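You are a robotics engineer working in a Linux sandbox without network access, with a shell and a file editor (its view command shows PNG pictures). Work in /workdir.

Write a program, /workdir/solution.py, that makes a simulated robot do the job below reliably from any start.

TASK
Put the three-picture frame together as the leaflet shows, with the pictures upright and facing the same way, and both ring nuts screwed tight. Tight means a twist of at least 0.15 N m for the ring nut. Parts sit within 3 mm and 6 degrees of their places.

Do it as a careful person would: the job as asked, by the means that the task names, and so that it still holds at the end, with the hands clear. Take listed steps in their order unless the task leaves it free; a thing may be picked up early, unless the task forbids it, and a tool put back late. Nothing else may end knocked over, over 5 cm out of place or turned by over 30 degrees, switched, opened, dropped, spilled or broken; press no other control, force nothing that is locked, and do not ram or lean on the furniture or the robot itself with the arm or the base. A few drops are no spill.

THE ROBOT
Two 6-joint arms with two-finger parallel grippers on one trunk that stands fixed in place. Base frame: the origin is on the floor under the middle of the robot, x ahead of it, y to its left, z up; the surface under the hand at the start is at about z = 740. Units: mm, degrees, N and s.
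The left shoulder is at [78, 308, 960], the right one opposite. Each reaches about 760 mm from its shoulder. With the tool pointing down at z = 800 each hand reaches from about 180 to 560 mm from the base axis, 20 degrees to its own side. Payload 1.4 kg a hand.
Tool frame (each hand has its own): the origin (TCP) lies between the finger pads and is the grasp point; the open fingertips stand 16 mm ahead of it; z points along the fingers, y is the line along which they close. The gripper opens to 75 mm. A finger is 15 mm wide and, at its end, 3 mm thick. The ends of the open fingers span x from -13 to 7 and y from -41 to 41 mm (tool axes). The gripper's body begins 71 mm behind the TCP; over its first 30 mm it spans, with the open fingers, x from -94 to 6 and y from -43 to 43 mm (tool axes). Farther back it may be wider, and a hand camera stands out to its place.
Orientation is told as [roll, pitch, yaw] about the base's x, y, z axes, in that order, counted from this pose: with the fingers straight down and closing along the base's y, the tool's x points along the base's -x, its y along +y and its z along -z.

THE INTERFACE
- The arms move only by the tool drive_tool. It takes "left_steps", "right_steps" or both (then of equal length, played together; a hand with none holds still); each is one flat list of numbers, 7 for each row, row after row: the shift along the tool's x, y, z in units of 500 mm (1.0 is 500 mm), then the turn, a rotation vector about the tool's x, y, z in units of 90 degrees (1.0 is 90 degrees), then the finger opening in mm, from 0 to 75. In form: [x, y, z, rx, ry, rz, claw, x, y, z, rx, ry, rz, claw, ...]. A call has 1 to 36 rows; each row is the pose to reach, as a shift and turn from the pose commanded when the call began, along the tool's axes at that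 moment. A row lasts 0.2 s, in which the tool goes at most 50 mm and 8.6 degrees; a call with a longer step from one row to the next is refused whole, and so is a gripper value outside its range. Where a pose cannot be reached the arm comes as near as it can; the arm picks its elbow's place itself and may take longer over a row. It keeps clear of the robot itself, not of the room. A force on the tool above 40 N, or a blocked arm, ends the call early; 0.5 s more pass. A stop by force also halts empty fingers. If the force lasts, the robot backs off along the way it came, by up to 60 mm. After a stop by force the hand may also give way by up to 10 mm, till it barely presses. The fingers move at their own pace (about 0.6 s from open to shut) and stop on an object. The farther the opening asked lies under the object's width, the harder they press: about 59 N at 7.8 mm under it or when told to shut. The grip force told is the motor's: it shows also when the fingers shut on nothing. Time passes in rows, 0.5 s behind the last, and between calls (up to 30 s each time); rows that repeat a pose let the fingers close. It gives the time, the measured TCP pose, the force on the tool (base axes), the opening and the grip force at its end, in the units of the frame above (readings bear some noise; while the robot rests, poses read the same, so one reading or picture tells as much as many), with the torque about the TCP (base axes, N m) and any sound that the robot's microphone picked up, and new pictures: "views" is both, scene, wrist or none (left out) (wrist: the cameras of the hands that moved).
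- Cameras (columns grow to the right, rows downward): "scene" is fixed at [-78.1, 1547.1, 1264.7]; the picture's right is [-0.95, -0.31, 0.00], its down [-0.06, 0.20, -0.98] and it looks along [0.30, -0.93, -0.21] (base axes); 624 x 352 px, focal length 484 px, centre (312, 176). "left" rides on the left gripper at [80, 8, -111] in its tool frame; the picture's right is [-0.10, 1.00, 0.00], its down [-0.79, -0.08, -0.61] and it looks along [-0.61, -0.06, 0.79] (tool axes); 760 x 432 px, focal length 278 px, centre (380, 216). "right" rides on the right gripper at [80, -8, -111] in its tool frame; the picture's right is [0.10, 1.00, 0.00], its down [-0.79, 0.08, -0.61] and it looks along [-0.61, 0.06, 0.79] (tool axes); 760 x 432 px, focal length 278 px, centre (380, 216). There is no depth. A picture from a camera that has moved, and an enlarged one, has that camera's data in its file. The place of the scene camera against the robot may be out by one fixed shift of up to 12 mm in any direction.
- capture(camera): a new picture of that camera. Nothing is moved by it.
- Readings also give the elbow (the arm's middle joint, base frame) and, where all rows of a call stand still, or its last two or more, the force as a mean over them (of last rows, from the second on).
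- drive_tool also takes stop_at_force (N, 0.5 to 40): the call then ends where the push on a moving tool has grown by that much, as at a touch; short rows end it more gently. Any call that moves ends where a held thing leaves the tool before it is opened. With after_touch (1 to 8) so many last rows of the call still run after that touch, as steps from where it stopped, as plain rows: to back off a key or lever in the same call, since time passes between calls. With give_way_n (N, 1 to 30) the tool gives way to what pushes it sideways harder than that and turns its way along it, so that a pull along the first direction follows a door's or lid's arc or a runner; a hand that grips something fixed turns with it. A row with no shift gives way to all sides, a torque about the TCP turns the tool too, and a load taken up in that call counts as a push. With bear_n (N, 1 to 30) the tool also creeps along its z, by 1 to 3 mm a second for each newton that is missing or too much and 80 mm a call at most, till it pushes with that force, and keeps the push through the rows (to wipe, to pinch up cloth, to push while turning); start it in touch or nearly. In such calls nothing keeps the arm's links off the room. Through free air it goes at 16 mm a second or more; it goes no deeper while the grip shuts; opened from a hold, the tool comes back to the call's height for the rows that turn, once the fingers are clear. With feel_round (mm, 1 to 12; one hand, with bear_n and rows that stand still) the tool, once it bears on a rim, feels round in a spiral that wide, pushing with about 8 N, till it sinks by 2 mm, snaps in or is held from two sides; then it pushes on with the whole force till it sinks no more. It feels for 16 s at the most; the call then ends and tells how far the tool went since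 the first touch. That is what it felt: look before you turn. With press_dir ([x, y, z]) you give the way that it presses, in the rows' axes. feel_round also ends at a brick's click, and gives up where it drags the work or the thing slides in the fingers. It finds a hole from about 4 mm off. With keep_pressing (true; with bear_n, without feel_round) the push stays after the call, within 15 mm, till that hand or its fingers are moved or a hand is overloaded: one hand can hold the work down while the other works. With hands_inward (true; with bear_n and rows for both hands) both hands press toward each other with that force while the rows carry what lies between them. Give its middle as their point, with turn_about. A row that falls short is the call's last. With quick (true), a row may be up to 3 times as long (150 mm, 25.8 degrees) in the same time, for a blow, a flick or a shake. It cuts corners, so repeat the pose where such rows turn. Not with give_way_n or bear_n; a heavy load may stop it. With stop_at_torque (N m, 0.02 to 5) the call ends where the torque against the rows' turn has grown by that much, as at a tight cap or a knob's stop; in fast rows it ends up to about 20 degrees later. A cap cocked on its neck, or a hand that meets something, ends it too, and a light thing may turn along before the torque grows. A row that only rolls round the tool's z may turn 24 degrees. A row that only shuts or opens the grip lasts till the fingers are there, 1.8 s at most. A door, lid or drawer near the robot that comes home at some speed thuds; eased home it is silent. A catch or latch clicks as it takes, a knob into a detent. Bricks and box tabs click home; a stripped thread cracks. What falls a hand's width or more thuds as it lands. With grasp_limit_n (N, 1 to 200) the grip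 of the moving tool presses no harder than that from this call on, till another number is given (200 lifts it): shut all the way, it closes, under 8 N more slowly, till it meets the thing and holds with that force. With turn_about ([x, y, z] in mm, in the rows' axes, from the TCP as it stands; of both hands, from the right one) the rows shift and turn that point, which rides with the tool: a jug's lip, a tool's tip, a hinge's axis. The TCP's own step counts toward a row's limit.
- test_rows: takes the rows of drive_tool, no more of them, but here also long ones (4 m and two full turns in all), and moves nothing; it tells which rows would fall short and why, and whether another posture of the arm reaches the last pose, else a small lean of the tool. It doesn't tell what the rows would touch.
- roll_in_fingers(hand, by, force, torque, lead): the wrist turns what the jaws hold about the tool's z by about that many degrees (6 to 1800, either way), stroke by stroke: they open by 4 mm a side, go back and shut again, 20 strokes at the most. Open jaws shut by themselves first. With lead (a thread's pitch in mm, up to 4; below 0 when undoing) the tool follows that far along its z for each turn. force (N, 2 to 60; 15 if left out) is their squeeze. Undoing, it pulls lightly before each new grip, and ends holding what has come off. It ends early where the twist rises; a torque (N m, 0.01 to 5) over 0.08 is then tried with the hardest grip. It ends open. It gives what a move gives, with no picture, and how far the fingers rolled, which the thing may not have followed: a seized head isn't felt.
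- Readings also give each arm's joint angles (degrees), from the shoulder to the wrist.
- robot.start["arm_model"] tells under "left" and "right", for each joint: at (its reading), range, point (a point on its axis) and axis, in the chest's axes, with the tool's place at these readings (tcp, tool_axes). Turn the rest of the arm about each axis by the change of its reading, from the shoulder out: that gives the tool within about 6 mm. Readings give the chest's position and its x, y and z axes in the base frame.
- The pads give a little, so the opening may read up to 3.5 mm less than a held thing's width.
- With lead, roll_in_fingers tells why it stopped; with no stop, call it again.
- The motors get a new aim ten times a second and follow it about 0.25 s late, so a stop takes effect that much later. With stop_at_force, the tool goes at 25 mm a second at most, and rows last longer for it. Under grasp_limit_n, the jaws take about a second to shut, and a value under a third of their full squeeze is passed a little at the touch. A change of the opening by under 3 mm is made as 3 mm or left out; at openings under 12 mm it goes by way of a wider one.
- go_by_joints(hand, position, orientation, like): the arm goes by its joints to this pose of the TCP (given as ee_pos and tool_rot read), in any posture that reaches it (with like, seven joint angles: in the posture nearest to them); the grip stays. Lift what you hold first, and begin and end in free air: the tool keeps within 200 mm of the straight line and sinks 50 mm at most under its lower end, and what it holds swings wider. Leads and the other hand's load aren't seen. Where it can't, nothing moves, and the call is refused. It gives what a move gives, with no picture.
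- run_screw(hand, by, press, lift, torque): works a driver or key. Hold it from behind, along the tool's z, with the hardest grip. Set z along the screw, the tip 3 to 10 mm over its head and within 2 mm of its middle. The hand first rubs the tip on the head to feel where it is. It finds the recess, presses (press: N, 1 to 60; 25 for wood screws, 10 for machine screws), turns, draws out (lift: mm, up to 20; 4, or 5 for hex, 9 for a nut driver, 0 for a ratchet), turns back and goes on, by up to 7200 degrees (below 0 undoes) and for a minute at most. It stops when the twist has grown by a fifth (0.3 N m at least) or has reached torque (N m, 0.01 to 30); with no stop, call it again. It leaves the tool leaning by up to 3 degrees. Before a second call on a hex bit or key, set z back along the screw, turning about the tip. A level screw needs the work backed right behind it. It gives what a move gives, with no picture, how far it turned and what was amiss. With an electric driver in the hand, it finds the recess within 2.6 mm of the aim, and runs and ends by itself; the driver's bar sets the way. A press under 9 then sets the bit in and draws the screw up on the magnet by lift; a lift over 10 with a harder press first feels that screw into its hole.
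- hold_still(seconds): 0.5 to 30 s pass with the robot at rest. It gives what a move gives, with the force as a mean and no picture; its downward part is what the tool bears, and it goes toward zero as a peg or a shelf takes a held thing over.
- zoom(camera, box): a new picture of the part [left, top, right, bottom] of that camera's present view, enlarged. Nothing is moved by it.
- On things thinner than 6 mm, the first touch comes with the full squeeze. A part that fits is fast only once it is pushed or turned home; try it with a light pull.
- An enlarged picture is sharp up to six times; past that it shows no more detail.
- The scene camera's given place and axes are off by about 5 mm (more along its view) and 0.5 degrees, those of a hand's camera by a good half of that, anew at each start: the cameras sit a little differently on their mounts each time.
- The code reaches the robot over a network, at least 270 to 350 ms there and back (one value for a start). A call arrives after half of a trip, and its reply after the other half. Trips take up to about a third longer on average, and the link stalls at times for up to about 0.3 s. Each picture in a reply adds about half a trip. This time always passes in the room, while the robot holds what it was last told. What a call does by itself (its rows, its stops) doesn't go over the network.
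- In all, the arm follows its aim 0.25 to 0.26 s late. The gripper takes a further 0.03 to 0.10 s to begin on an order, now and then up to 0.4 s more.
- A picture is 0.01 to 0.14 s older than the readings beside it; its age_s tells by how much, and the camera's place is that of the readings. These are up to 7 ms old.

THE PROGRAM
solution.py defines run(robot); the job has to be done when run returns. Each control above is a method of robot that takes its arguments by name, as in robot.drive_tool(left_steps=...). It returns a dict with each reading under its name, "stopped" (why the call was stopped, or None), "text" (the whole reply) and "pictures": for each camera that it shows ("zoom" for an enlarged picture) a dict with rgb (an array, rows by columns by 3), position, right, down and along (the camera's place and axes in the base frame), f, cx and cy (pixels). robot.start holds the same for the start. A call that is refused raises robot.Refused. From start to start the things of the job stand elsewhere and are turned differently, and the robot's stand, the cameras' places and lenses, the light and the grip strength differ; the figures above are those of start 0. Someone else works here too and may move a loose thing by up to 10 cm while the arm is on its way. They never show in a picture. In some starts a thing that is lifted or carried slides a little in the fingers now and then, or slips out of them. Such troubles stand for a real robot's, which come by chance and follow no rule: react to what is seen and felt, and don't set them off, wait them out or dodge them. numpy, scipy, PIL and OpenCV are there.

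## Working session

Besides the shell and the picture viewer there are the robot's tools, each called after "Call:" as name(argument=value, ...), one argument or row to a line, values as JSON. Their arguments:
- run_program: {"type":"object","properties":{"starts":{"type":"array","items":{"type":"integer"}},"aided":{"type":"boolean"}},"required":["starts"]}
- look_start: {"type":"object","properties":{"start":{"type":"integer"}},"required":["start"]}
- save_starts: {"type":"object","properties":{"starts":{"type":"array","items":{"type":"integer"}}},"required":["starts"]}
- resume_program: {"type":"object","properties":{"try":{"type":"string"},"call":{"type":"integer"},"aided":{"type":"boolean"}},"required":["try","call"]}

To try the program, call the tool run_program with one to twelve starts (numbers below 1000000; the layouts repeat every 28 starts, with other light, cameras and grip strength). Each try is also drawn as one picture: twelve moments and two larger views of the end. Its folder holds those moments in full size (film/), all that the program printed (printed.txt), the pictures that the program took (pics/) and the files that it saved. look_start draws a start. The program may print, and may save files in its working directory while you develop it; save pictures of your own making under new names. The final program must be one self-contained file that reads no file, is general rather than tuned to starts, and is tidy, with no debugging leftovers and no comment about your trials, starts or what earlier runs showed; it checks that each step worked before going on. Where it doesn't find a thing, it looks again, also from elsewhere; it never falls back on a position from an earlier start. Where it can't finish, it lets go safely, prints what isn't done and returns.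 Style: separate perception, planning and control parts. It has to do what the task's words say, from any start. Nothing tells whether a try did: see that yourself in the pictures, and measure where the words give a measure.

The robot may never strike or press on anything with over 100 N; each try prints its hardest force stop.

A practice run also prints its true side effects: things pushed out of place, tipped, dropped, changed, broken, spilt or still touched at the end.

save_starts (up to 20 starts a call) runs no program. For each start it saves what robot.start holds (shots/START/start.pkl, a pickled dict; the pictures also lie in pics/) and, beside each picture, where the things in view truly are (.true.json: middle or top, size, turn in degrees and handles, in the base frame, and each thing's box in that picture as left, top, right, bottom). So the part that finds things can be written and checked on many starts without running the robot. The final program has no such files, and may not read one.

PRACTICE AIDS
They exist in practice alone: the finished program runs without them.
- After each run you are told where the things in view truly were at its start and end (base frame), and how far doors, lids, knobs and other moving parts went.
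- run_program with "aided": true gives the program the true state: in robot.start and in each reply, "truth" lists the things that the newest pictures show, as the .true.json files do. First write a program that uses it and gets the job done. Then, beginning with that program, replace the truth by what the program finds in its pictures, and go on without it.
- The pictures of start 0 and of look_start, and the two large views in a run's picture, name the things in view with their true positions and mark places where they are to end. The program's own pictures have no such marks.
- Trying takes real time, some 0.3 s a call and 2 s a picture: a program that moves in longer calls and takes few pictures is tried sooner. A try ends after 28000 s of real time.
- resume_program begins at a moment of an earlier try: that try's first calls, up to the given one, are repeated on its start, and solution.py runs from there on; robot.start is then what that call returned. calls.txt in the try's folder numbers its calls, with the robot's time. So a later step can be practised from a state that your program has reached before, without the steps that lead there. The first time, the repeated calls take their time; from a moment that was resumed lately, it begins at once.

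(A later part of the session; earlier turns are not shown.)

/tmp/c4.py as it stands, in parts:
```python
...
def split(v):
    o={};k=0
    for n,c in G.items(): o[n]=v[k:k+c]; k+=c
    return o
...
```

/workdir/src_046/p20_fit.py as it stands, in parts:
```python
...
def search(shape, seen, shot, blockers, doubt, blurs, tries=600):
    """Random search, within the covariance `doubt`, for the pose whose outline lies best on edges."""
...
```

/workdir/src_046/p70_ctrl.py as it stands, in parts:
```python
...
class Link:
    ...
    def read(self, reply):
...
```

```bash
cd /workdir && cat > /tmp/s.py <<'P'
import glob,re,numpy as np
rows=[]
for d in sorted(glob.glob('runs/04[67]_start*')+glob.glob('runs/03[6789]_start*')):
    L=open(d+'/notes.txt').read().split('\n'); mv=None; at=''
    for i,l in enumerate(L):
        if l.startswith('D v') and 'ring nut' in l and 'LOST' not in l: at=re.search(r'at \S+ tilt \S+',l).group(0)
        if l.startswith('move ring nut'): mv=l.split(); near=''
        if l.startswith('  dragged'): at+=' DRAGGED'
        if l.startswith('take ring nut') and mv:
            nxt=[x for x in L[i+1:i+8] if not x.startswith('  v')][:1]
            bad=nxt and nxt[0].startswith(('TROUBLE','STOP'))
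            rows.append((180-float(mv[6]),float(mv[3]),mv[7],mv[-1],'FAIL' if bad else '',l[l.index('miss'):].split(']')[0][6:].split()[:3],l.split()[-1],at,d[5:]))
            mv=None
print(len(rows),sum(r[4]=='FAIL' for r in rows))
for r in sorted(rows):
    if r[4] or r[1]>0.9 or abs(r[0])>40: print(*r)
P
python3 /tmp/s.py
```

```text
216 13
31.0 1.45 17.88 False  ['-0.70', '1.30', '-0.55'] 14.40 at 643,334 tilt 24 039_start95
33.0 2.26 16.00 False  ['-2.33', '-1.91', '0.45'] 15.50 at 463,412 tilt 0 046_start103
34.0 1.31 16.00 False  ['-2.82', '-0.12', '0.72'] 14.50 at 622,199 tilt 0 037_start40
34.0 1.32 16.00 False  ['-0.24', '0.24', '-0.19'] 14.40 at 619,196 tilt 0 046_start96
34.0 2.18 16.00 False  ['0.28', '1.82', '0.32'] 14.50 at 508,364 tilt 1 037_start47
40.0 1.26 17.88 False  ['0.13', '0.58', '-0.97'] 14.40 at 643,304 tilt 0 047_start92
40.0 1.37 17.88 False  ['1.26', '0.72', '0.36'] 14.50 at 649,292 tilt 0 039_start36
45.0 1.13 16.00 False  ['-1.47', '0.69', '-0.89'] 15.40 at 544,253 tilt 18 046_start87
46.0 1.83 17.88 False  ['0.52', '-0.04', '-0.28'] 14.40 at 625,49 tilt 0 046_start96
46.0 1.85 17.88 False FAIL ['-1.43', '-1.22', '0.28'] 0.00 at 628,52 tilt 0 037_start40
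46.0 1.91 17.88 False FAIL ['-0.52', '0.82', '-2.25'] 0.00 at 679,199 tilt 11 047_start100
46.0 1.99 16.00 False FAIL ['1.03', '4.21', '-1.08'] 0.00 at 652,226 tilt 32 047_start100
46.0 2.26 17.88 False  ['0.14', '-1.85', '-0.40'] 14.30 at 640,37 tilt 11 037_start40
47.0 1.34 16.00 False  ['0.38', '0.62', '-0.96'] 14.20 at 640,199 tilt 0 037_start44
47.0 1.35 16.00 False FAIL ['0.31', '1.56', '-1.24'] 0.00 at 637,205 tilt 1 047_start100
51.0 1.35 17.88 False  ['-1.80', '3.39', '-1.79'] 14.40 at 625,208 tilt 0 037_start42
51.0 1.37 17.88 False  ['1.12', '-0.11', '-0.14'] 14.50 at 628,208 tilt 0 046_start98
60.0 0.99 16.00 False  ['0.24', '1.18', '-0.33'] 15.50 at 565,277 tilt 0 038_start73
60.0 1.01 16.00 False  ['0.73', '1.91', '-0.07'] 15.40 at 565,277 tilt 0 047_start101
60.0 1.1 16.00 False  ['-0.18', '0.62', '-0.67'] 15.30 at 580,292 tilt 18 047_start89
60.0 1.17 16.00 False  ['-0.37', '0.89', '-0.10'] 15.20 at 529,229 tilt 0 038_start58
61.0 1.09 16.00 False  ['-1.26', '-0.00', '-0.24'] 14.80 at 550,100 tilt 0 037_start29
61.0 1.1 16.00 False  ['-0.75', '0.33', '-0.76'] 14.80 at 547,103 tilt 0 046_start85
61.0 1.1 16.00 False  ['0.74', '-0.36', '-0.01'] 14.60 at 556,283 tilt 0 037_start46
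61.0 1.11 16.00 False  ['0.29', '0.93', '-0.19'] 14.90 at 460,247 tilt 23 037_start31
61.0 1.11 16.00 False  ['0.35', '0.92', '-0.42'] 14.70 at 562,283 tilt 0 047_start102
63.0 1.69 16.00 False  ['-1.65', '2.88', '-2.69'] 14.40 at 613,208 tilt 24 037_start29
65.0 1.26 17.88 False FAIL ['-1.76', '-4.54', '-2.15'] 0.00 at 610,205 tilt 27 046_start85
72.0 1.18 17.88 False  ['-0.53', '-1.50', '-0.18'] 14.60 at 571,289 tilt 1 046_start90
75.0 0.96 16.00 False  ['-0.75', '-0.10', '0.03'] 15.60 at 640,337 tilt 25 038_start67
75.0 0.96 16.00 False  ['0.29', '-0.37', '1.46'] 15.60 at 460,247 tilt 23 037_start31
75.0 0.97 16.00 False  ['0.55', '0.13', '0.28'] 15.60 at 508,346 tilt 2 037_start42
75.0 0.98 16.00 False  ['-0.52', '0.37', '0.43'] 15.60 at 505,343 tilt 0 046_start98
75.0 1.01 16.00 False  ['-0.69', '-0.43', '0.66'] 15.60 at 526,274 tilt 1 037_start43
75.0 1.02 16.00 False  ['-0.63', '-1.81', '-0.06'] 15.60 at 526,274 tilt 2 046_start99
75.0 1.04 16.00 False  ['-0.62', '-1.26', '-2.26'] 15.60 at 586,340 tilt 1 047_start101
75.0 1.14 16.00 False  ['0.40', '-0.53', '-0.96'] 15.60 at 538,301 tilt 2 037_start31
75.0 1.21 17.88 False  ['0.72', '0.12', '0.17'] 15.50 at 472,409 tilt 1 037_start47
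75.0 1.3 16.00 False  ['0.76', '-1.15', '-0.25'] 15.50 at 508,364 tilt 1 037_start47
75.0 1.36 16.00 False  ['0.44', '-0.42', '1.44'] 15.50 at 463,412 tilt 0 046_start103
75.0 1.54 17.88 False  ['0.22', '0.38', '0.52'] 15.10 at 496,364 tilt 0 046_start103
75.0 1.68 16.00 False  ['-1.70', '-1.92', '-0.81'] 14.30 at 640,337 tilt 25 038_start67
75.0 1.71 16.00 False  ['-0.11', '-2.03', '1.39'] 15.50 at 556,316 tilt 1 039_start37
75.0 1.74 16.00 False  ['-0.92', '-2.27', '0.76'] 15.20 at 640,334 tilt 25 039_start39
75.0 2.07 16.00 False  ['-1.06', '-0.19', '-1.96'] 15.60 at 526,274 tilt 1 037_start43
76.0 1.02 16.00 False  ['0.68', '-1.41', '-0.92'] 14.80 at 583,340 tilt 2 038_start73
76.0 1.05 16.00 False  ['-0.56', '1.17', '-1.32'] 14.90 at 526,229 tilt 0 047_start97
76.0 1.06 16.00 False  ['0.15', '-1.80', '0.03'] 14.80 at 538,220 tilt 0 038_start69
76.0 1.07 16.00 False  ['-1.26', '-1.05', '-0.63'] 14.30 at 595,358 tilt 1 038_start62
76.0 1.08 16.00 False  ['-0.97', '-4.50', '-2.85'] 14.30 at 601,355 tilt 1 046_start90
76.0 1.12 16.00 False  ['0.24', '-0.36', '-0.51'] 14.80 at 535,163 tilt 1 038_start69
76.0 1.18 16.00 False  ['-0.89', '0.50', '-0.57'] 14.60 at 538,301 tilt 2 037_start31
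76.0 1.5 16.00 False  ['0.72', '-0.85', '1.23'] 14.70 at 505,382 tilt 13 037_start47
76.0 1.86 16.00 False  ['-0.32', '-1.70', '-0.44'] 14.90 at 508,364 tilt 1 037_start47
79.0 1.24 17.88 False  ['1.21', '1.76', '0.90'] 14.80 at 463,412 tilt 0 046_start103
87.0 1.0 16.00 False  ['0.71', '0.19', '0.59'] 15.10 at 505,343 tilt 0 046_start98
87.0 1.01 16.00 False  ['0.91', '-0.53', '0.52'] 14.80 at 553,361 tilt 1 047_start94
87.0 1.02 16.00 False  ['-0.30', '-0.33', '1.59'] 15.20 at 619,196 tilt 0 046_start96
87.0 1.03 16.00 False  ['-0.31', '-0.57', '-1.62'] 15.50 at 649,292 tilt 0 039_start36
87.0 1.04 16.00 False  ['0.36', '-0.32', '-1.43'] 15.40 at 586,340 tilt 1 047_start101
87.0 1.1 16.00 False  ['-0.31', '0.85', '-0.83'] 14.80 at 583,340 tilt 2 038_start73
87.0 1.1 16.00 False  ['0.21', '-1.15', '-0.53'] 15.00 at 568,292 tilt 1 038_start62
87.0 1.11 16.00 False  ['0.22', '0.96', '-0.87'] 14.70 at 586,340 tilt 1 047_start101
87.0 1.39 16.00 False  ['-1.00', '-0.64', '-2.06'] 15.50 at 496,151 tilt 1 038_start58
87.0 1.62 17.88 False  ['-0.97', '-0.57', '-3.79'] 14.80 at 553,325 tilt 22 046_start99
87.0 1.7 16.00 False  ['0.31', '-1.86', '-1.25'] 15.40 at 631,208 tilt 32 046_start85
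87.0 1.74 16.00 False  ['-0.14', '-1.54', '0.72'] 14.90 at 505,382 tilt 13 037_start47
87.0 1.98 16.00 False  ['-0.38', '-1.84', '-0.15'] 15.40 at 553,325 tilt 22 037_start43
90.0 0.95 16.00 False  ['0.38', '-0.63', '1.54'] 15.60 at 580,292 tilt 18 047_start89
90.0 0.97 16.00 False  ['0.25', '0.18', '-0.25'] 15.40 at 553,253 tilt 2 039_start33
90.0 0.97 16.00 False  ['0.26', '0.11', '-0.55'] 15.50 at 532,157 tilt 2 039_start36
90.0 0.98 16.00 False  ['-1.49', '-0.26', '-0.57'] 15.40 at 643,304 tilt 0 047_start92
90.0 0.98 16.00 False  ['-3.31', '-1.14', '-1.49'] 15.50 at 334,4 tilt 11 039_start36
90.0 0.99 16.00 False  ['-0.00', '0.55', '-0.76'] 15.50 at 550,100 tilt 0 037_start29
90.0 0.99 16.00 False  ['-0.14', '-0.94', '-0.94'] 15.20 at 619,196 tilt 0 046_start96
90.0 0.99 16.00 False  ['-0.62', '-0.81', '-0.30'] 15.50 at 649,292 tilt 0 039_start36
90.0 0.99 16.00 False  ['-0.62', '0.67', '0.28'] 15.50 at 622,199 tilt 0 037_start40
90.0 0.99 16.00 False  ['0.02', '1.25', '1.63'] 15.40 at 586,340 tilt 1 047_start101
90.0 1.0 16.00 False  ['-1.22', '-1.04', '2.37'] 15.40 at 547,103 tilt 0 046_start85
90.0 1.0 16.00 False  ['0.27', '0.62', '0.14'] 15.50 at 547,253 tilt 4 047_start89
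90.0 1.03 16.00 False  ['-0.02', '0.07', '-0.31'] 14.50 at 640,199 tilt 0 037_start44
90.0 1.03 16.00 False  ['0.02', '1.35', '-1.32'] 15.50 at 613,208 tilt 24 037_start29
90.0 1.05 16.00 False  ['-0.24', '3.34', '-1.33'] 15.30 at 640,337 tilt 25 038_start67
90.0 1.05 16.00 False  ['1.35', '1.46', '-2.49'] 15.50 at 556,283 tilt 0 037_start46
90.0 1.06 16.00 False  ['-0.01', '-1.01', '-0.50'] 15.60 at 643,334 tilt 24 039_start95
90.0 1.06 16.00 False  ['0.37', '-1.74', '-2.00'] 15.20 at 619,196 tilt 0 046_start96
90.0 1.06 16.00 False  ['0.78', '-0.03', '0.46'] 14.50 at 565,208 tilt 1 047_start94
90.0 1.06 16.00 False  ['1.39', '0.03', '-1.17'] 14.30 at 565,208 tilt 0 039_start38
90.0 1.08 16.00 False  ['-4.15', '0.94', '-2.01'] 14.20 at 565,208 tilt 1 047_start94
90.0 1.08 16.00 False  ['1.76', '1.08', '0.64'] 15.60 at 625,208 tilt 0 037_start42
90.0 1.11 16.00 False  ['1.49', '-0.43', '0.17'] 14.40 at 592,160 tilt 1 038_start56
90.0 1.11 16.00 False  ['2.00', '0.36', '0.04'] 14.60 at 592,163 tilt 1 047_start84
90.0 1.14 16.00 False  ['0.03', '0.80', '0.15'] 15.40 at 538,304 tilt 3 046_start87
90.0 1.14 16.00 False  ['0.39', '-2.26', '0.12'] 14.30 at 529,166 tilt 1 047_start97
90.0 1.22 16.00 False  ['1.24', '-0.29', '0.24'] 15.50 at 532,76 tilt 3 038_start56
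90.0 1.23 16.00 False  ['0.32', '-0.96', '-0.08'] 15.40 at 535,79 tilt 4 047_start84
90.0 1.38 16.00 False  ['1.19', '-0.57', '-1.65'] 15.50 at 535,148 tilt 11 039_start37
90.0 1.42 16.00 False  ['1.55', '-2.52', '0.92'] 15.50 at 496,151 tilt 1 038_start58
90.0 1.69 16.00 False FAIL ['-0.08', '2.78', '-2.60'] 11.10 at 631,205 tilt 37 046_start85
90.0 2.18 16.00 False  ['1.01', '1.25', '0.19'] 14.40 at 526,274 tilt 2 046_start99
94.0 1.2 17.88 False  ['-0.09', '0.52', '-0.60'] 14.50 at 532,157 tilt 2 039_start36
105.0 1.04 16.00 False  ['-0.44', '1.40', '-0.79'] 15.50 at 553,361 tilt 1 047_start94
105.0 1.05 16.00 False  ['-0.77', '-0.66', '-0.46'] 14.50 at 640,37 tilt 11 037_start40
105.0 1.05 16.00 False  ['-1.03', '0.28', '-0.04'] 15.30 at 553,361 tilt 1 039_start38
105.0 1.06 16.00 False  ['-1.86', '0.80', '0.20'] 15.30 at 547,187 tilt 1 047_start102
105.0 1.08 16.00 False  ['-2.88', '1.49', '-0.25'] 15.50 at 547,187 tilt 3 037_start46
105.0 1.1 16.00 False  ['-0.91', '-1.71', '0.10'] 14.50 at 622,199 tilt 0 037_start40
105.0 1.11 16.00 False  ['1.96', '0.83', '0.47'] 14.40 at 643,334 tilt 24 039_start95
105.0 1.12 16.00 False  ['0.18', '-0.18', '-2.29'] 15.40 at 628,208 tilt 0 046_start98
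105.0 1.13 16.00 False  ['-0.27', '-1.02', '0.63'] 15.50 at 532,127 tilt 2 037_start44
105.0 1.13 16.00 False  ['-1.47', '0.10', '-0.02'] 14.40 at 625,208 tilt 0 037_start42
105.0 1.14 16.00 False  ['-2.02', '2.28', '-0.53'] 15.30 at 508,364 tilt 1 037_start47
105.0 1.17 16.00 False  ['0.92', '-1.35', '0.07'] 15.40 at 538,301 tilt 2 037_start31
105.0 1.18 16.00 False  ['-0.48', '-2.01', '-0.47'] 15.50 at 532,133 tilt 1 047_start100
105.0 1.18 16.00 False  ['0.97', '-4.12', '-0.03'] 14.30 at 580,196 tilt 1 046_start88
105.0 1.2 16.00 False  ['-0.20', '-1.18', '0.10'] 14.50 at 334,4 tilt 11 039_start36
105.0 1.2 16.00 False  ['0.54', '0.62', '-0.74'] 14.30 at 532,166 tilt 2 047_start92
105.0 1.21 16.00 False  ['1.78', '1.75', '-0.00'] 14.70 at 571,196 tilt 1 038_start60
105.0 1.37 16.00 False  ['-2.25', '-0.42', '0.70'] 14.40 at 625,208 tilt 0 037_start42
106.0 1.48 19.75 False FAIL ['-1.67', '-0.98', '-0.42'] 14.20 at 637,55 tilt 3 039_start91
107.0 0.26 24.00 True  ['-0.49', '-1.31', '-1.11'] 22.80 at 598,130 tilt 1 046_start88
107.0 0.27 24.00 True  ['-1.06', '1.00', '-0.79'] 22.80 at 568,292 tilt 1 038_start62
107.0 0.28 24.00 True  ['-0.16', '0.92', '0.22'] 22.50 at 565,277 tilt 0 047_start101
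107.0 0.28 24.00 True  ['-1.50', '-0.77', '-0.81'] 22.80 at 460,247 tilt 23 037_start31
107.0 0.29 24.00 True  ['-0.10', '0.07', '0.10'] 22.80 at 640,199 tilt 0 037_start44
107.0 0.29 24.00 True  ['-0.31', '-0.58', '-0.60'] 22.80 at 592,127 tilt 1 038_start60
107.0 0.29 24.00 True  ['-0.32', '-0.28', '0.45'] 22.90 at 505,343 tilt 0 046_start98
107.0 0.29 24.00 True  ['-0.43', '1.29', '-0.24'] 22.80 at 553,361 tilt 1 047_start94
107.0 0.29 24.00 True  ['-0.45', '-0.29', '-0.84'] 22.90 at 628,208 tilt 0 046_start98
107.0 0.29 24.00 True  ['-0.67', '0.36', '-0.23'] 22.80 at 637,52 tilt 12 039_start91
107.0 0.29 24.00 True  ['-0.78', '0.38', '0.04'] 22.80 at 553,361 tilt 1 039_start38
107.0 0.29 24.00 True  ['-1.06', '-0.11', '-0.82'] 23.00 at 640,37 tilt 11 037_start40
107.0 0.29 24.00 True  ['-1.61', '-1.36', '-0.27'] 22.90 at 547,187 tilt 1 047_start102
107.0 0.29 24.00 True  ['-1.93', '-0.25', '-1.10'] 22.80 at 565,208 tilt 0 039_start38
107.0 0.29 24.00 True FAIL ['-0.31', '0.25', '0.43'] 23.00 at 553,253 tilt 2 039_start33
107.0 0.3 24.00 True  ['-0.27', '1.37', '-0.35'] 22.80 at 586,340 tilt 1 047_start101
107.0 0.3 24.00 True  ['-0.62', '-0.90', '-0.34'] 22.80 at 631,208 tilt 32 046_start85
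107.0 0.3 24.00 True  ['-0.84', '-0.21', '-1.15'] 22.70 at 583,340 tilt 2 038_start73
107.0 0.3 24.00 True  ['-0.89', '-0.69', '0.68'] 22.80 at 592,163 tilt 1 047_start84
107.0 0.3 24.00 True  ['-0.96', '1.15', '-0.59'] 22.80 at 595,358 tilt 1 038_start62
107.0 0.3 24.00 True  ['-1.02', '0.36', '-0.67'] 22.90 at 547,253 tilt 4 047_start89
107.0 0.3 24.00 True  ['-1.65', '1.06', '-1.41'] 22.80 at 535,163 tilt 1 038_start69
107.0 0.3 24.00 True  ['-1.82', '-0.39', '-2.00'] 22.90 at 637,58 tilt 3 039_start35
107.0 0.3 24.00 True  ['-1.84', '-0.70', '-0.50'] 22.80 at 529,166 tilt 1 047_start97
107.0 0.3 24.00 True  ['-2.04', '-0.02', '-1.70'] 23.00 at 613,208 tilt 24 037_start29
107.0 0.31 24.00 True  ['-0.27', '-1.20', '-0.71'] 22.80 at 643,304 tilt 0 047_start92
107.0 0.31 24.00 True  ['-0.42', '-1.37', '-0.62'] 22.80 at 622,199 tilt 0 037_start40
107.0 0.31 24.00 True  ['-0.52', '1.57', '-0.21'] 22.90 at 601,355 tilt 1 046_start90
107.0 0.31 24.00 True  ['-1.21', '-0.03', '-1.14'] 22.80 at 556,283 tilt 0 037_start46
107.0 0.31 24.00 True  ['-1.25', '-0.09', '-0.46'] 22.80 at 640,337 tilt 25 038_start67
107.0 0.31 24.00 True  ['-1.51', '-0.69', '-1.73'] 22.90 at 592,160 tilt 1 038_start56
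107.0 0.32 24.00 True  ['-0.30', '-0.57', '-0.25'] 22.80 at 334,4 tilt 11 039_start36
107.0 0.32 24.00 True  ['-1.42', '-0.38', '0.86'] 22.40 at 640,334 tilt 25 039_start39
107.0 0.32 24.00 True  ['0.09', '1.18', '0.45'] 22.80 at 526,229 tilt 0 047_start97
107.0 0.32 24.00 True  ['0.99', '-0.95', '-0.78'] 22.90 at 637,235 tilt 1 047_start100
107.0 0.32 24.00 True FAIL ['-0.82', '0.26', '-0.04'] 22.90 at 580,292 tilt 18 047_start89
107.0 0.33 24.00 True  ['-0.12', '-0.86', '0.35'] 22.80 at 547,187 tilt 3 037_start46
107.0 0.33 24.00 True  ['-0.16', '-0.56', '-0.00'] 22.80 at 544,253 tilt 18 046_start87
107.0 0.33 24.00 True  ['-1.38', '-0.34', '-2.38'] 22.80 at 643,334 tilt 24 039_start95
107.0 0.34 24.00 True  ['-0.70', '-0.76', '-1.07'] 22.80 at 565,208 tilt 1 047_start94
107.0 0.34 24.00 True  ['-0.93', '1.51', '-1.26'] 22.80 at 619,196 tilt 0 046_start96
107.0 0.34 24.00 True FAIL ['-0.64', '0.33', '-4.65'] 0.72] at 508,346 tilt 2 037_start42
107.0 0.35 24.00 True  ['-0.24', '-1.67', '-0.47'] 22.80 at 571,196 tilt 1 038_start60
107.0 0.35 24.00 True  ['-0.29', '1.75', '-3.79'] 22.70 at 565,277 tilt 0 038_start73
107.0 0.35 24.00 True  ['-0.50', '0.02', '-1.03'] 22.80 at 547,103 tilt 0 046_start85
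107.0 0.35 24.00 True  ['-1.06', '2.04', '-0.91'] 22.90 at 571,289 tilt 1 046_start90
107.0 0.35 24.00 True  ['-1.18', '0.20', '-1.20'] 22.70 at 550,100 tilt 0 037_start29
107.0 0.35 24.00 True  ['-1.76', '1.00', '-2.13'] 22.80 at 580,196 tilt 1 046_start88
107.0 0.36 24.00 True  ['-0.89', '-0.01', '-3.71'] 22.80 at 649,292 tilt 0 039_start36
107.0 0.36 24.00 True FAIL ['-0.98', '1.19', '-2.79'] 0.00 at 532,157 tilt 2 039_start36
107.0 0.37 24.00 True  ['-0.38', '-0.08', '-0.24'] 22.80 at 538,220 tilt 0 038_start69
107.0 0.38 24.00 True  ['-1.49', '-1.49', '-1.46'] 22.80 at 532,166 tilt 2 047_start92
107.0 0.38 24.00 True  ['-2.17', '-1.21', '-0.75'] 22.80 at 532,127 tilt 2 037_start44
107.0 0.4 24.00 True  ['-0.36', '-1.02', '0.06'] 22.80 at 529,229 tilt 0 038_start58
107.0 0.41 24.00 True  ['1.24', '0.40', '-1.60'] 22.60 at 556,316 tilt 1 039_start37
107.0 0.42 24.00 True  ['-0.92', '-2.97', '-1.52'] 22.90 at 532,133 tilt 1 047_start100
107.0 0.46 24.00 True  ['-0.55', '-1.10', '-3.04'] 22.80 at 538,304 tilt 3 046_start87
107.0 0.46 24.00 True  ['-0.93', '0.01', '-0.66'] 22.80 at 538,301 tilt 2 037_start31
107.0 0.46 24.00 True FAIL ['-0.15', '-2.58', '-3.04'] 3.40 at 472,409 tilt 1 037_start47
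107.0 0.54 24.00 True  ['-1.53', '0.06', '-1.63'] 22.80 at 625,208 tilt 0 037_start42
107.0 0.56 24.00 True  ['-0.51', '0.23', '-1.31'] 22.90 at 532,76 tilt 3 038_start56
107.0 0.59 24.00 True  ['-0.28', '0.26', '-0.31'] 22.80 at 496,151 tilt 1 038_start58
107.0 0.59 24.00 True  ['-1.08', '0.41', '-0.63'] 22.90 at 562,283 tilt 0 047_start102
107.0 0.6 24.00 True  ['-0.42', '0.45', '-1.02'] 22.80 at 535,79 tilt 4 047_start84
107.0 0.61 24.00 True  ['0.09', '-0.27', '-2.67'] 22.90 at 508,364 tilt 1 037_start47
107.0 0.62 24.00 True  ['-0.48', '1.11', '-0.01'] 22.80 at 553,325 tilt 22 046_start99
107.0 0.65 24.00 True  ['0.46', '-1.32', '-3.83'] 22.80 at 346,79 tilt 10 037_start42
107.0 0.67 24.00 True  ['0.54', '1.27', '-1.11'] 22.90 at 535,148 tilt 11 039_start37
107.0 0.7 24.00 True  ['0.82', '0.90', '-0.28'] 22.80 at 553,325 tilt 22 037_start43
107.0 0.8 24.00 True  ['-1.41', '0.55', '-0.32'] 22.30 at 496,364 tilt 0 046_start103
107.0 0.91 24.00 True  ['-2.20', '-2.15', '-1.92'] 22.80 at 625,49 tilt 0 046_start96
107.0 0.98 24.00 True  ['0.29', '1.21', '0.23'] 22.90 at 505,382 tilt 13 037_start47
107.0 1.1 24.00 True FAIL ['-0.91', '-0.15', '-1.44'] 3.40 at 514,400 tilt 2 037_start47
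107.0 1.36 24.00 True  ['-0.77', '0.06', '-0.77'] 22.70 at 463,412 tilt 0 046_start103
107.0 1.47 24.00 True  ['-0.92', '0.06', '-1.10'] 22.80 at 526,274 tilt 2 046_start99
107.0 1.55 24.00 True  ['0.21', '-2.12', '-0.95'] 22.60 at 526,274 tilt 1 037_start43
108.0 1.22 17.88 False  ['-1.09', '-0.45', '-0.90'] 14.40 at 535,79 tilt 4 047_start84
108.0 1.27 17.88 False  ['-1.37', '0.13', '-0.21'] 14.40 at 532,76 tilt 3 038_start56
113.0 1.33 17.88 False  ['0.71', '-0.06', '0.44'] 14.40 at 637,58 tilt 3 039_start35
117.0 1.11 16.00 False  ['0.90', '-0.05', '-0.84'] 15.40 at 598,130 tilt 1 046_start88
117.0 1.12 16.00 False  ['1.70', '-0.06', '-0.09'] 15.30 at 592,127 tilt 1 038_start60
117.0 1.14 16.00 False  ['0.62', '-0.72', '0.38'] 14.60 at 637,235 tilt 1 047_start100
119.0 1.78 16.00 False  ['0.13', '-1.34', '-0.53'] 14.50 at 637,52 tilt 12 039_start91
160.0 0.15 16.00 True  ['-0.22', '0.93', '0.46'] 14.70 at 358,-2 tilt 1 047_start89
160.0 0.17 16.00 True  ['-0.03', '2.06', '0.18'] 14.80 at 580,238 tilt 1 038_start63
160.0 0.17 16.00 True  ['0.26', '1.46', '0.43'] 14.90 at 583,238 tilt 1 039_start91
160.0 0.18 16.00 True  ['-0.39', '0.29', '-0.03'] 14.60 at 568,235 tilt 0 038_start67
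160.0 0.18 16.00 True  ['-2.08', '1.08', '-1.37'] 14.90 at 565,235 tilt 1 039_start39
160.0 0.18 16.00 True  ['-3.67', '2.21', '-0.92'] 14.60 at 577,241 tilt 1 039_start35
160.0 0.19 16.00 True  ['-1.09', '0.08', '0.17'] 15.60 at 571,235 tilt 0 039_start95
160.0 0.89 24.00 False  ['-1.18', '-2.06', '-0.09'] 22.50 at 571,235 tilt 0 039_start95
160.0 0.89 24.00 False  ['0.77', '-1.43', '0.07'] 22.40 at 568,235 tilt 0 038_start67
160.0 0.9 16.00 False  ['1.05', '-0.13', '0.28'] 14.90 at 565,235 tilt 1 039_start39
160.0 0.9 24.00 False  ['-3.56', '-0.86', '-1.16'] 22.80 at 583,238 tilt 1 039_start91
160.0 0.91 24.00 False  ['0.12', '-2.14', '-0.25'] 22.40 at 577,241 tilt 1 039_start35
160.0 0.92 24.00 False  ['-0.46', '-0.15', '-0.30'] 22.50 at 580,238 tilt 1 038_start63
```

```bash
cd /workdir && grep -l 'left the tool' runs/*/notes.txt | while read f; do echo "$f: $(grep -B40 'left the tool' $f | grep '^take\|^DONE\|left the tool' | tail -3 | cut -c1-70 | tr '\n' '|')"; done | cut -c1-260; ls -d runs/*_start{5,33,61,89} 2>/dev/null | tr '\n' ' '; W=140 ./nt 047_start89 | grep -B6 -A12 'left the tool' | grep -v 'ORIENT' | head -30
```

```text
runs/023_start4/notes.txt: STOP 687 stopped in row 17 (right hand): the held thing left the tool;|
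runs/024_start4/notes.txt: STOP 596 stopped in row 1 (left hand): the held thing left the tool; t|
runs/025_start4/notes.txt: STOP 591 stopped in row 1 (left hand): the held thing left the tool; t|
runs/030_start2/notes.txt: take ring nut left miss [-0.18 -0.38 -0.34 -0.01 -0.34 0.14] width 22.|STOP 1328 stopped in row 7 (left hand): the held thing left the tool; |TROUBLE c1329 the left arm was stopped: stopped in row 7 (left hand): |
runs/033_start0/notes.txt: STOP 733 stopped in row 4 (left hand): the held thing left the tool; t|
runs/033_start11/notes.txt: STOP 647 stopped in row 18 (right hand): the held thing left the tool;|TROUBLE c648 the right arm was stopped: stopped in row 18 (right hand)|
runs/033_start13/notes.txt: TROUBLE c947 the right arm was stopped: stopped in row 3 (right hand):|STOP 989 stopped in row 3 (right hand): the held thing left the tool; |TROUBLE c990 the right arm was stopped: stopped in row 3 (right hand):|
runs/033_start2/notes.txt: TROUBLE c1156 the left arm was stopped: stopped in row 3 (left hand): |STOP 1195 stopped in row 3 (left hand): the held thing left the tool; |TROUBLE c1196 the left arm was stopped: stopped in row 3 (left hand): |
runs/033_start4/notes.txt: DONE c661 t1323 putting on the left ring nut|STOP 686 stopped in row 2 (left hand): the held thing left the tool; t|STOP 832 stopped in row 2 (left hand): the held thing left the tool; t|
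runs/035_start8/notes.txt: STOP 983 stopped in row 3 (left hand): the held thing left the tool; t|STOP 1015 stopped in row 4 (left hand): the held thing left the tool; |STOP 1177 stopped in row 2 (right hand): the held thing left the tool;|
runs/035_start9/notes.txt: DONE c542 t902 putting on the right ring nut|STOP 560 stopped in row 24 (right hand): the held thing left the tool;|
runs/039_start33/notes.txt: take ring nut left miss [-0.31 0.25 0.43 0.10 -0.13 0.04] width 23.00|STOP 404 stopped in row 23 (left hand): the held thing left the tool; |TROUBLE c405 the left arm was stopped: stopped in row 23 (left hand): |
runs/039_start35/notes.txt: STOP 704 stopped in row 4 (right hand): the held thing left the tool; |TROUBLE c705 the right arm was stopped: stopped in row 4 (right hand):|
runs/040_start33/notes.txt: take ring nut left miss [-0.96 -0.67 -0.07 0.04 0.21 0.08] width 23.00|STOP 404 stopped in row 23 (left hand): the held thing left the tool; |TROUBLE c405 the left arm was stopped: stopped in row 23 (left hand): |
runs/041_start33/notes.txt: take ring nut left miss [1.00 -0.96 0.06 0.17 0.11 0.07] width 15.70|STOP 411 stopped in row 17 (left hand): the held thing left the tool; |TROUBLE c412 the left arm was stopped: stopped in row 17 (left hand): |
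runs/046_start85/notes.txt: take ring nut left miss [-0.08 2.78 -2.60 -0.49 -0.08 0.01] width 11.1|STOP 623 stopped in row 1 (left hand): the held thing left the tool; t|TROUBLE c624 the left arm was stopped: stopped in row 1 (left hand): t|
runs/046_start88/notes.txt: STOP 638 stopped in row 1 (left hand): the held thing left the tool; t|STOP 661 stopped in row 2 (left hand): the held thing left the tool; t|
runs/046_start96/notes.txt: STOP 738 stopped in row 4 (right hand): the held thing left the tool; |
runs/047_start84/notes.txt: STOP 646 stopped in row 3 (left hand): the held thing left the tool; t|
runs/047_start89/notes.txt: take ring nut right miss [-0.82 0.26 -0.04 0.04 0.14 0.23] width 22.90|STOP 565 stopped in row 7 (right hand): the held thing left the tool; |TROUBLE c566 the right arm was stopped: stopped in row 7 (right hand):|
runs/027_start5 runs/029_start5 runs/035_start5 runs/039_start33 runs/040_start33 runs/041_start33 runs/042_start33 runs/043_start33 runs/044_start33 runs/045_start33 runs/047_start89   near [-0.71 0.03 -0.08 -0.32 0.00 -0.08]
take ring nut left miss [0.38 -0.63 1.54 0.23 -0.00 -0.18] width 15.60
put down 5 [-0.32 -0.22 -0.39]
move ring nut 0.32 right lean 73 24.00 [465.43 106.93 867.98] True
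  near [0.14 0.31 1.32 0.03 0.40 0.03]
take ring nut right miss [-0.82 0.26 -0.04 0.04 0.14 0.23] width 22.90
STOP 565 stopped in row 7 (right hand): the held thing left the tool; the commanded pose is now the measured one
TROUBLE c566 the right arm was stopped: stopped in row 7 (right hand): the held thing left the tool; the commanded pose is now the measured 
D v510 l leaflet score 0.80  sup [1.00] 20 at 780,0 tilt 2 dz 2 
D v511 l tray score 0.82  sup [0.93] 30 at 450,-360 tilt 1 dz -3 true 11
D v512 l ring nut score 0.73  sup [0.87 0.87 0.87] 46 at 361,-5 tilt 0 dz -4 true 5
D v515 l tray score 0.98  sup [0.97] 48 at 440,270 tilt 0 dz -1 true 9
D v545 r ring nut score 0.61  sup [0.76 0.76 0.76] 46 at 358,-2 tilt 1 dz -4 true 2
move ring nut 0.15 left lean 20 16.00 [466.60 106.51 867.93] True
  near [-2.39 1.85 0.29 -0.26 -0.33 -0.10]
take ring nut left miss [-0.22 0.93 0.46 -0.54 -0.27 0.13] width 14.70
```

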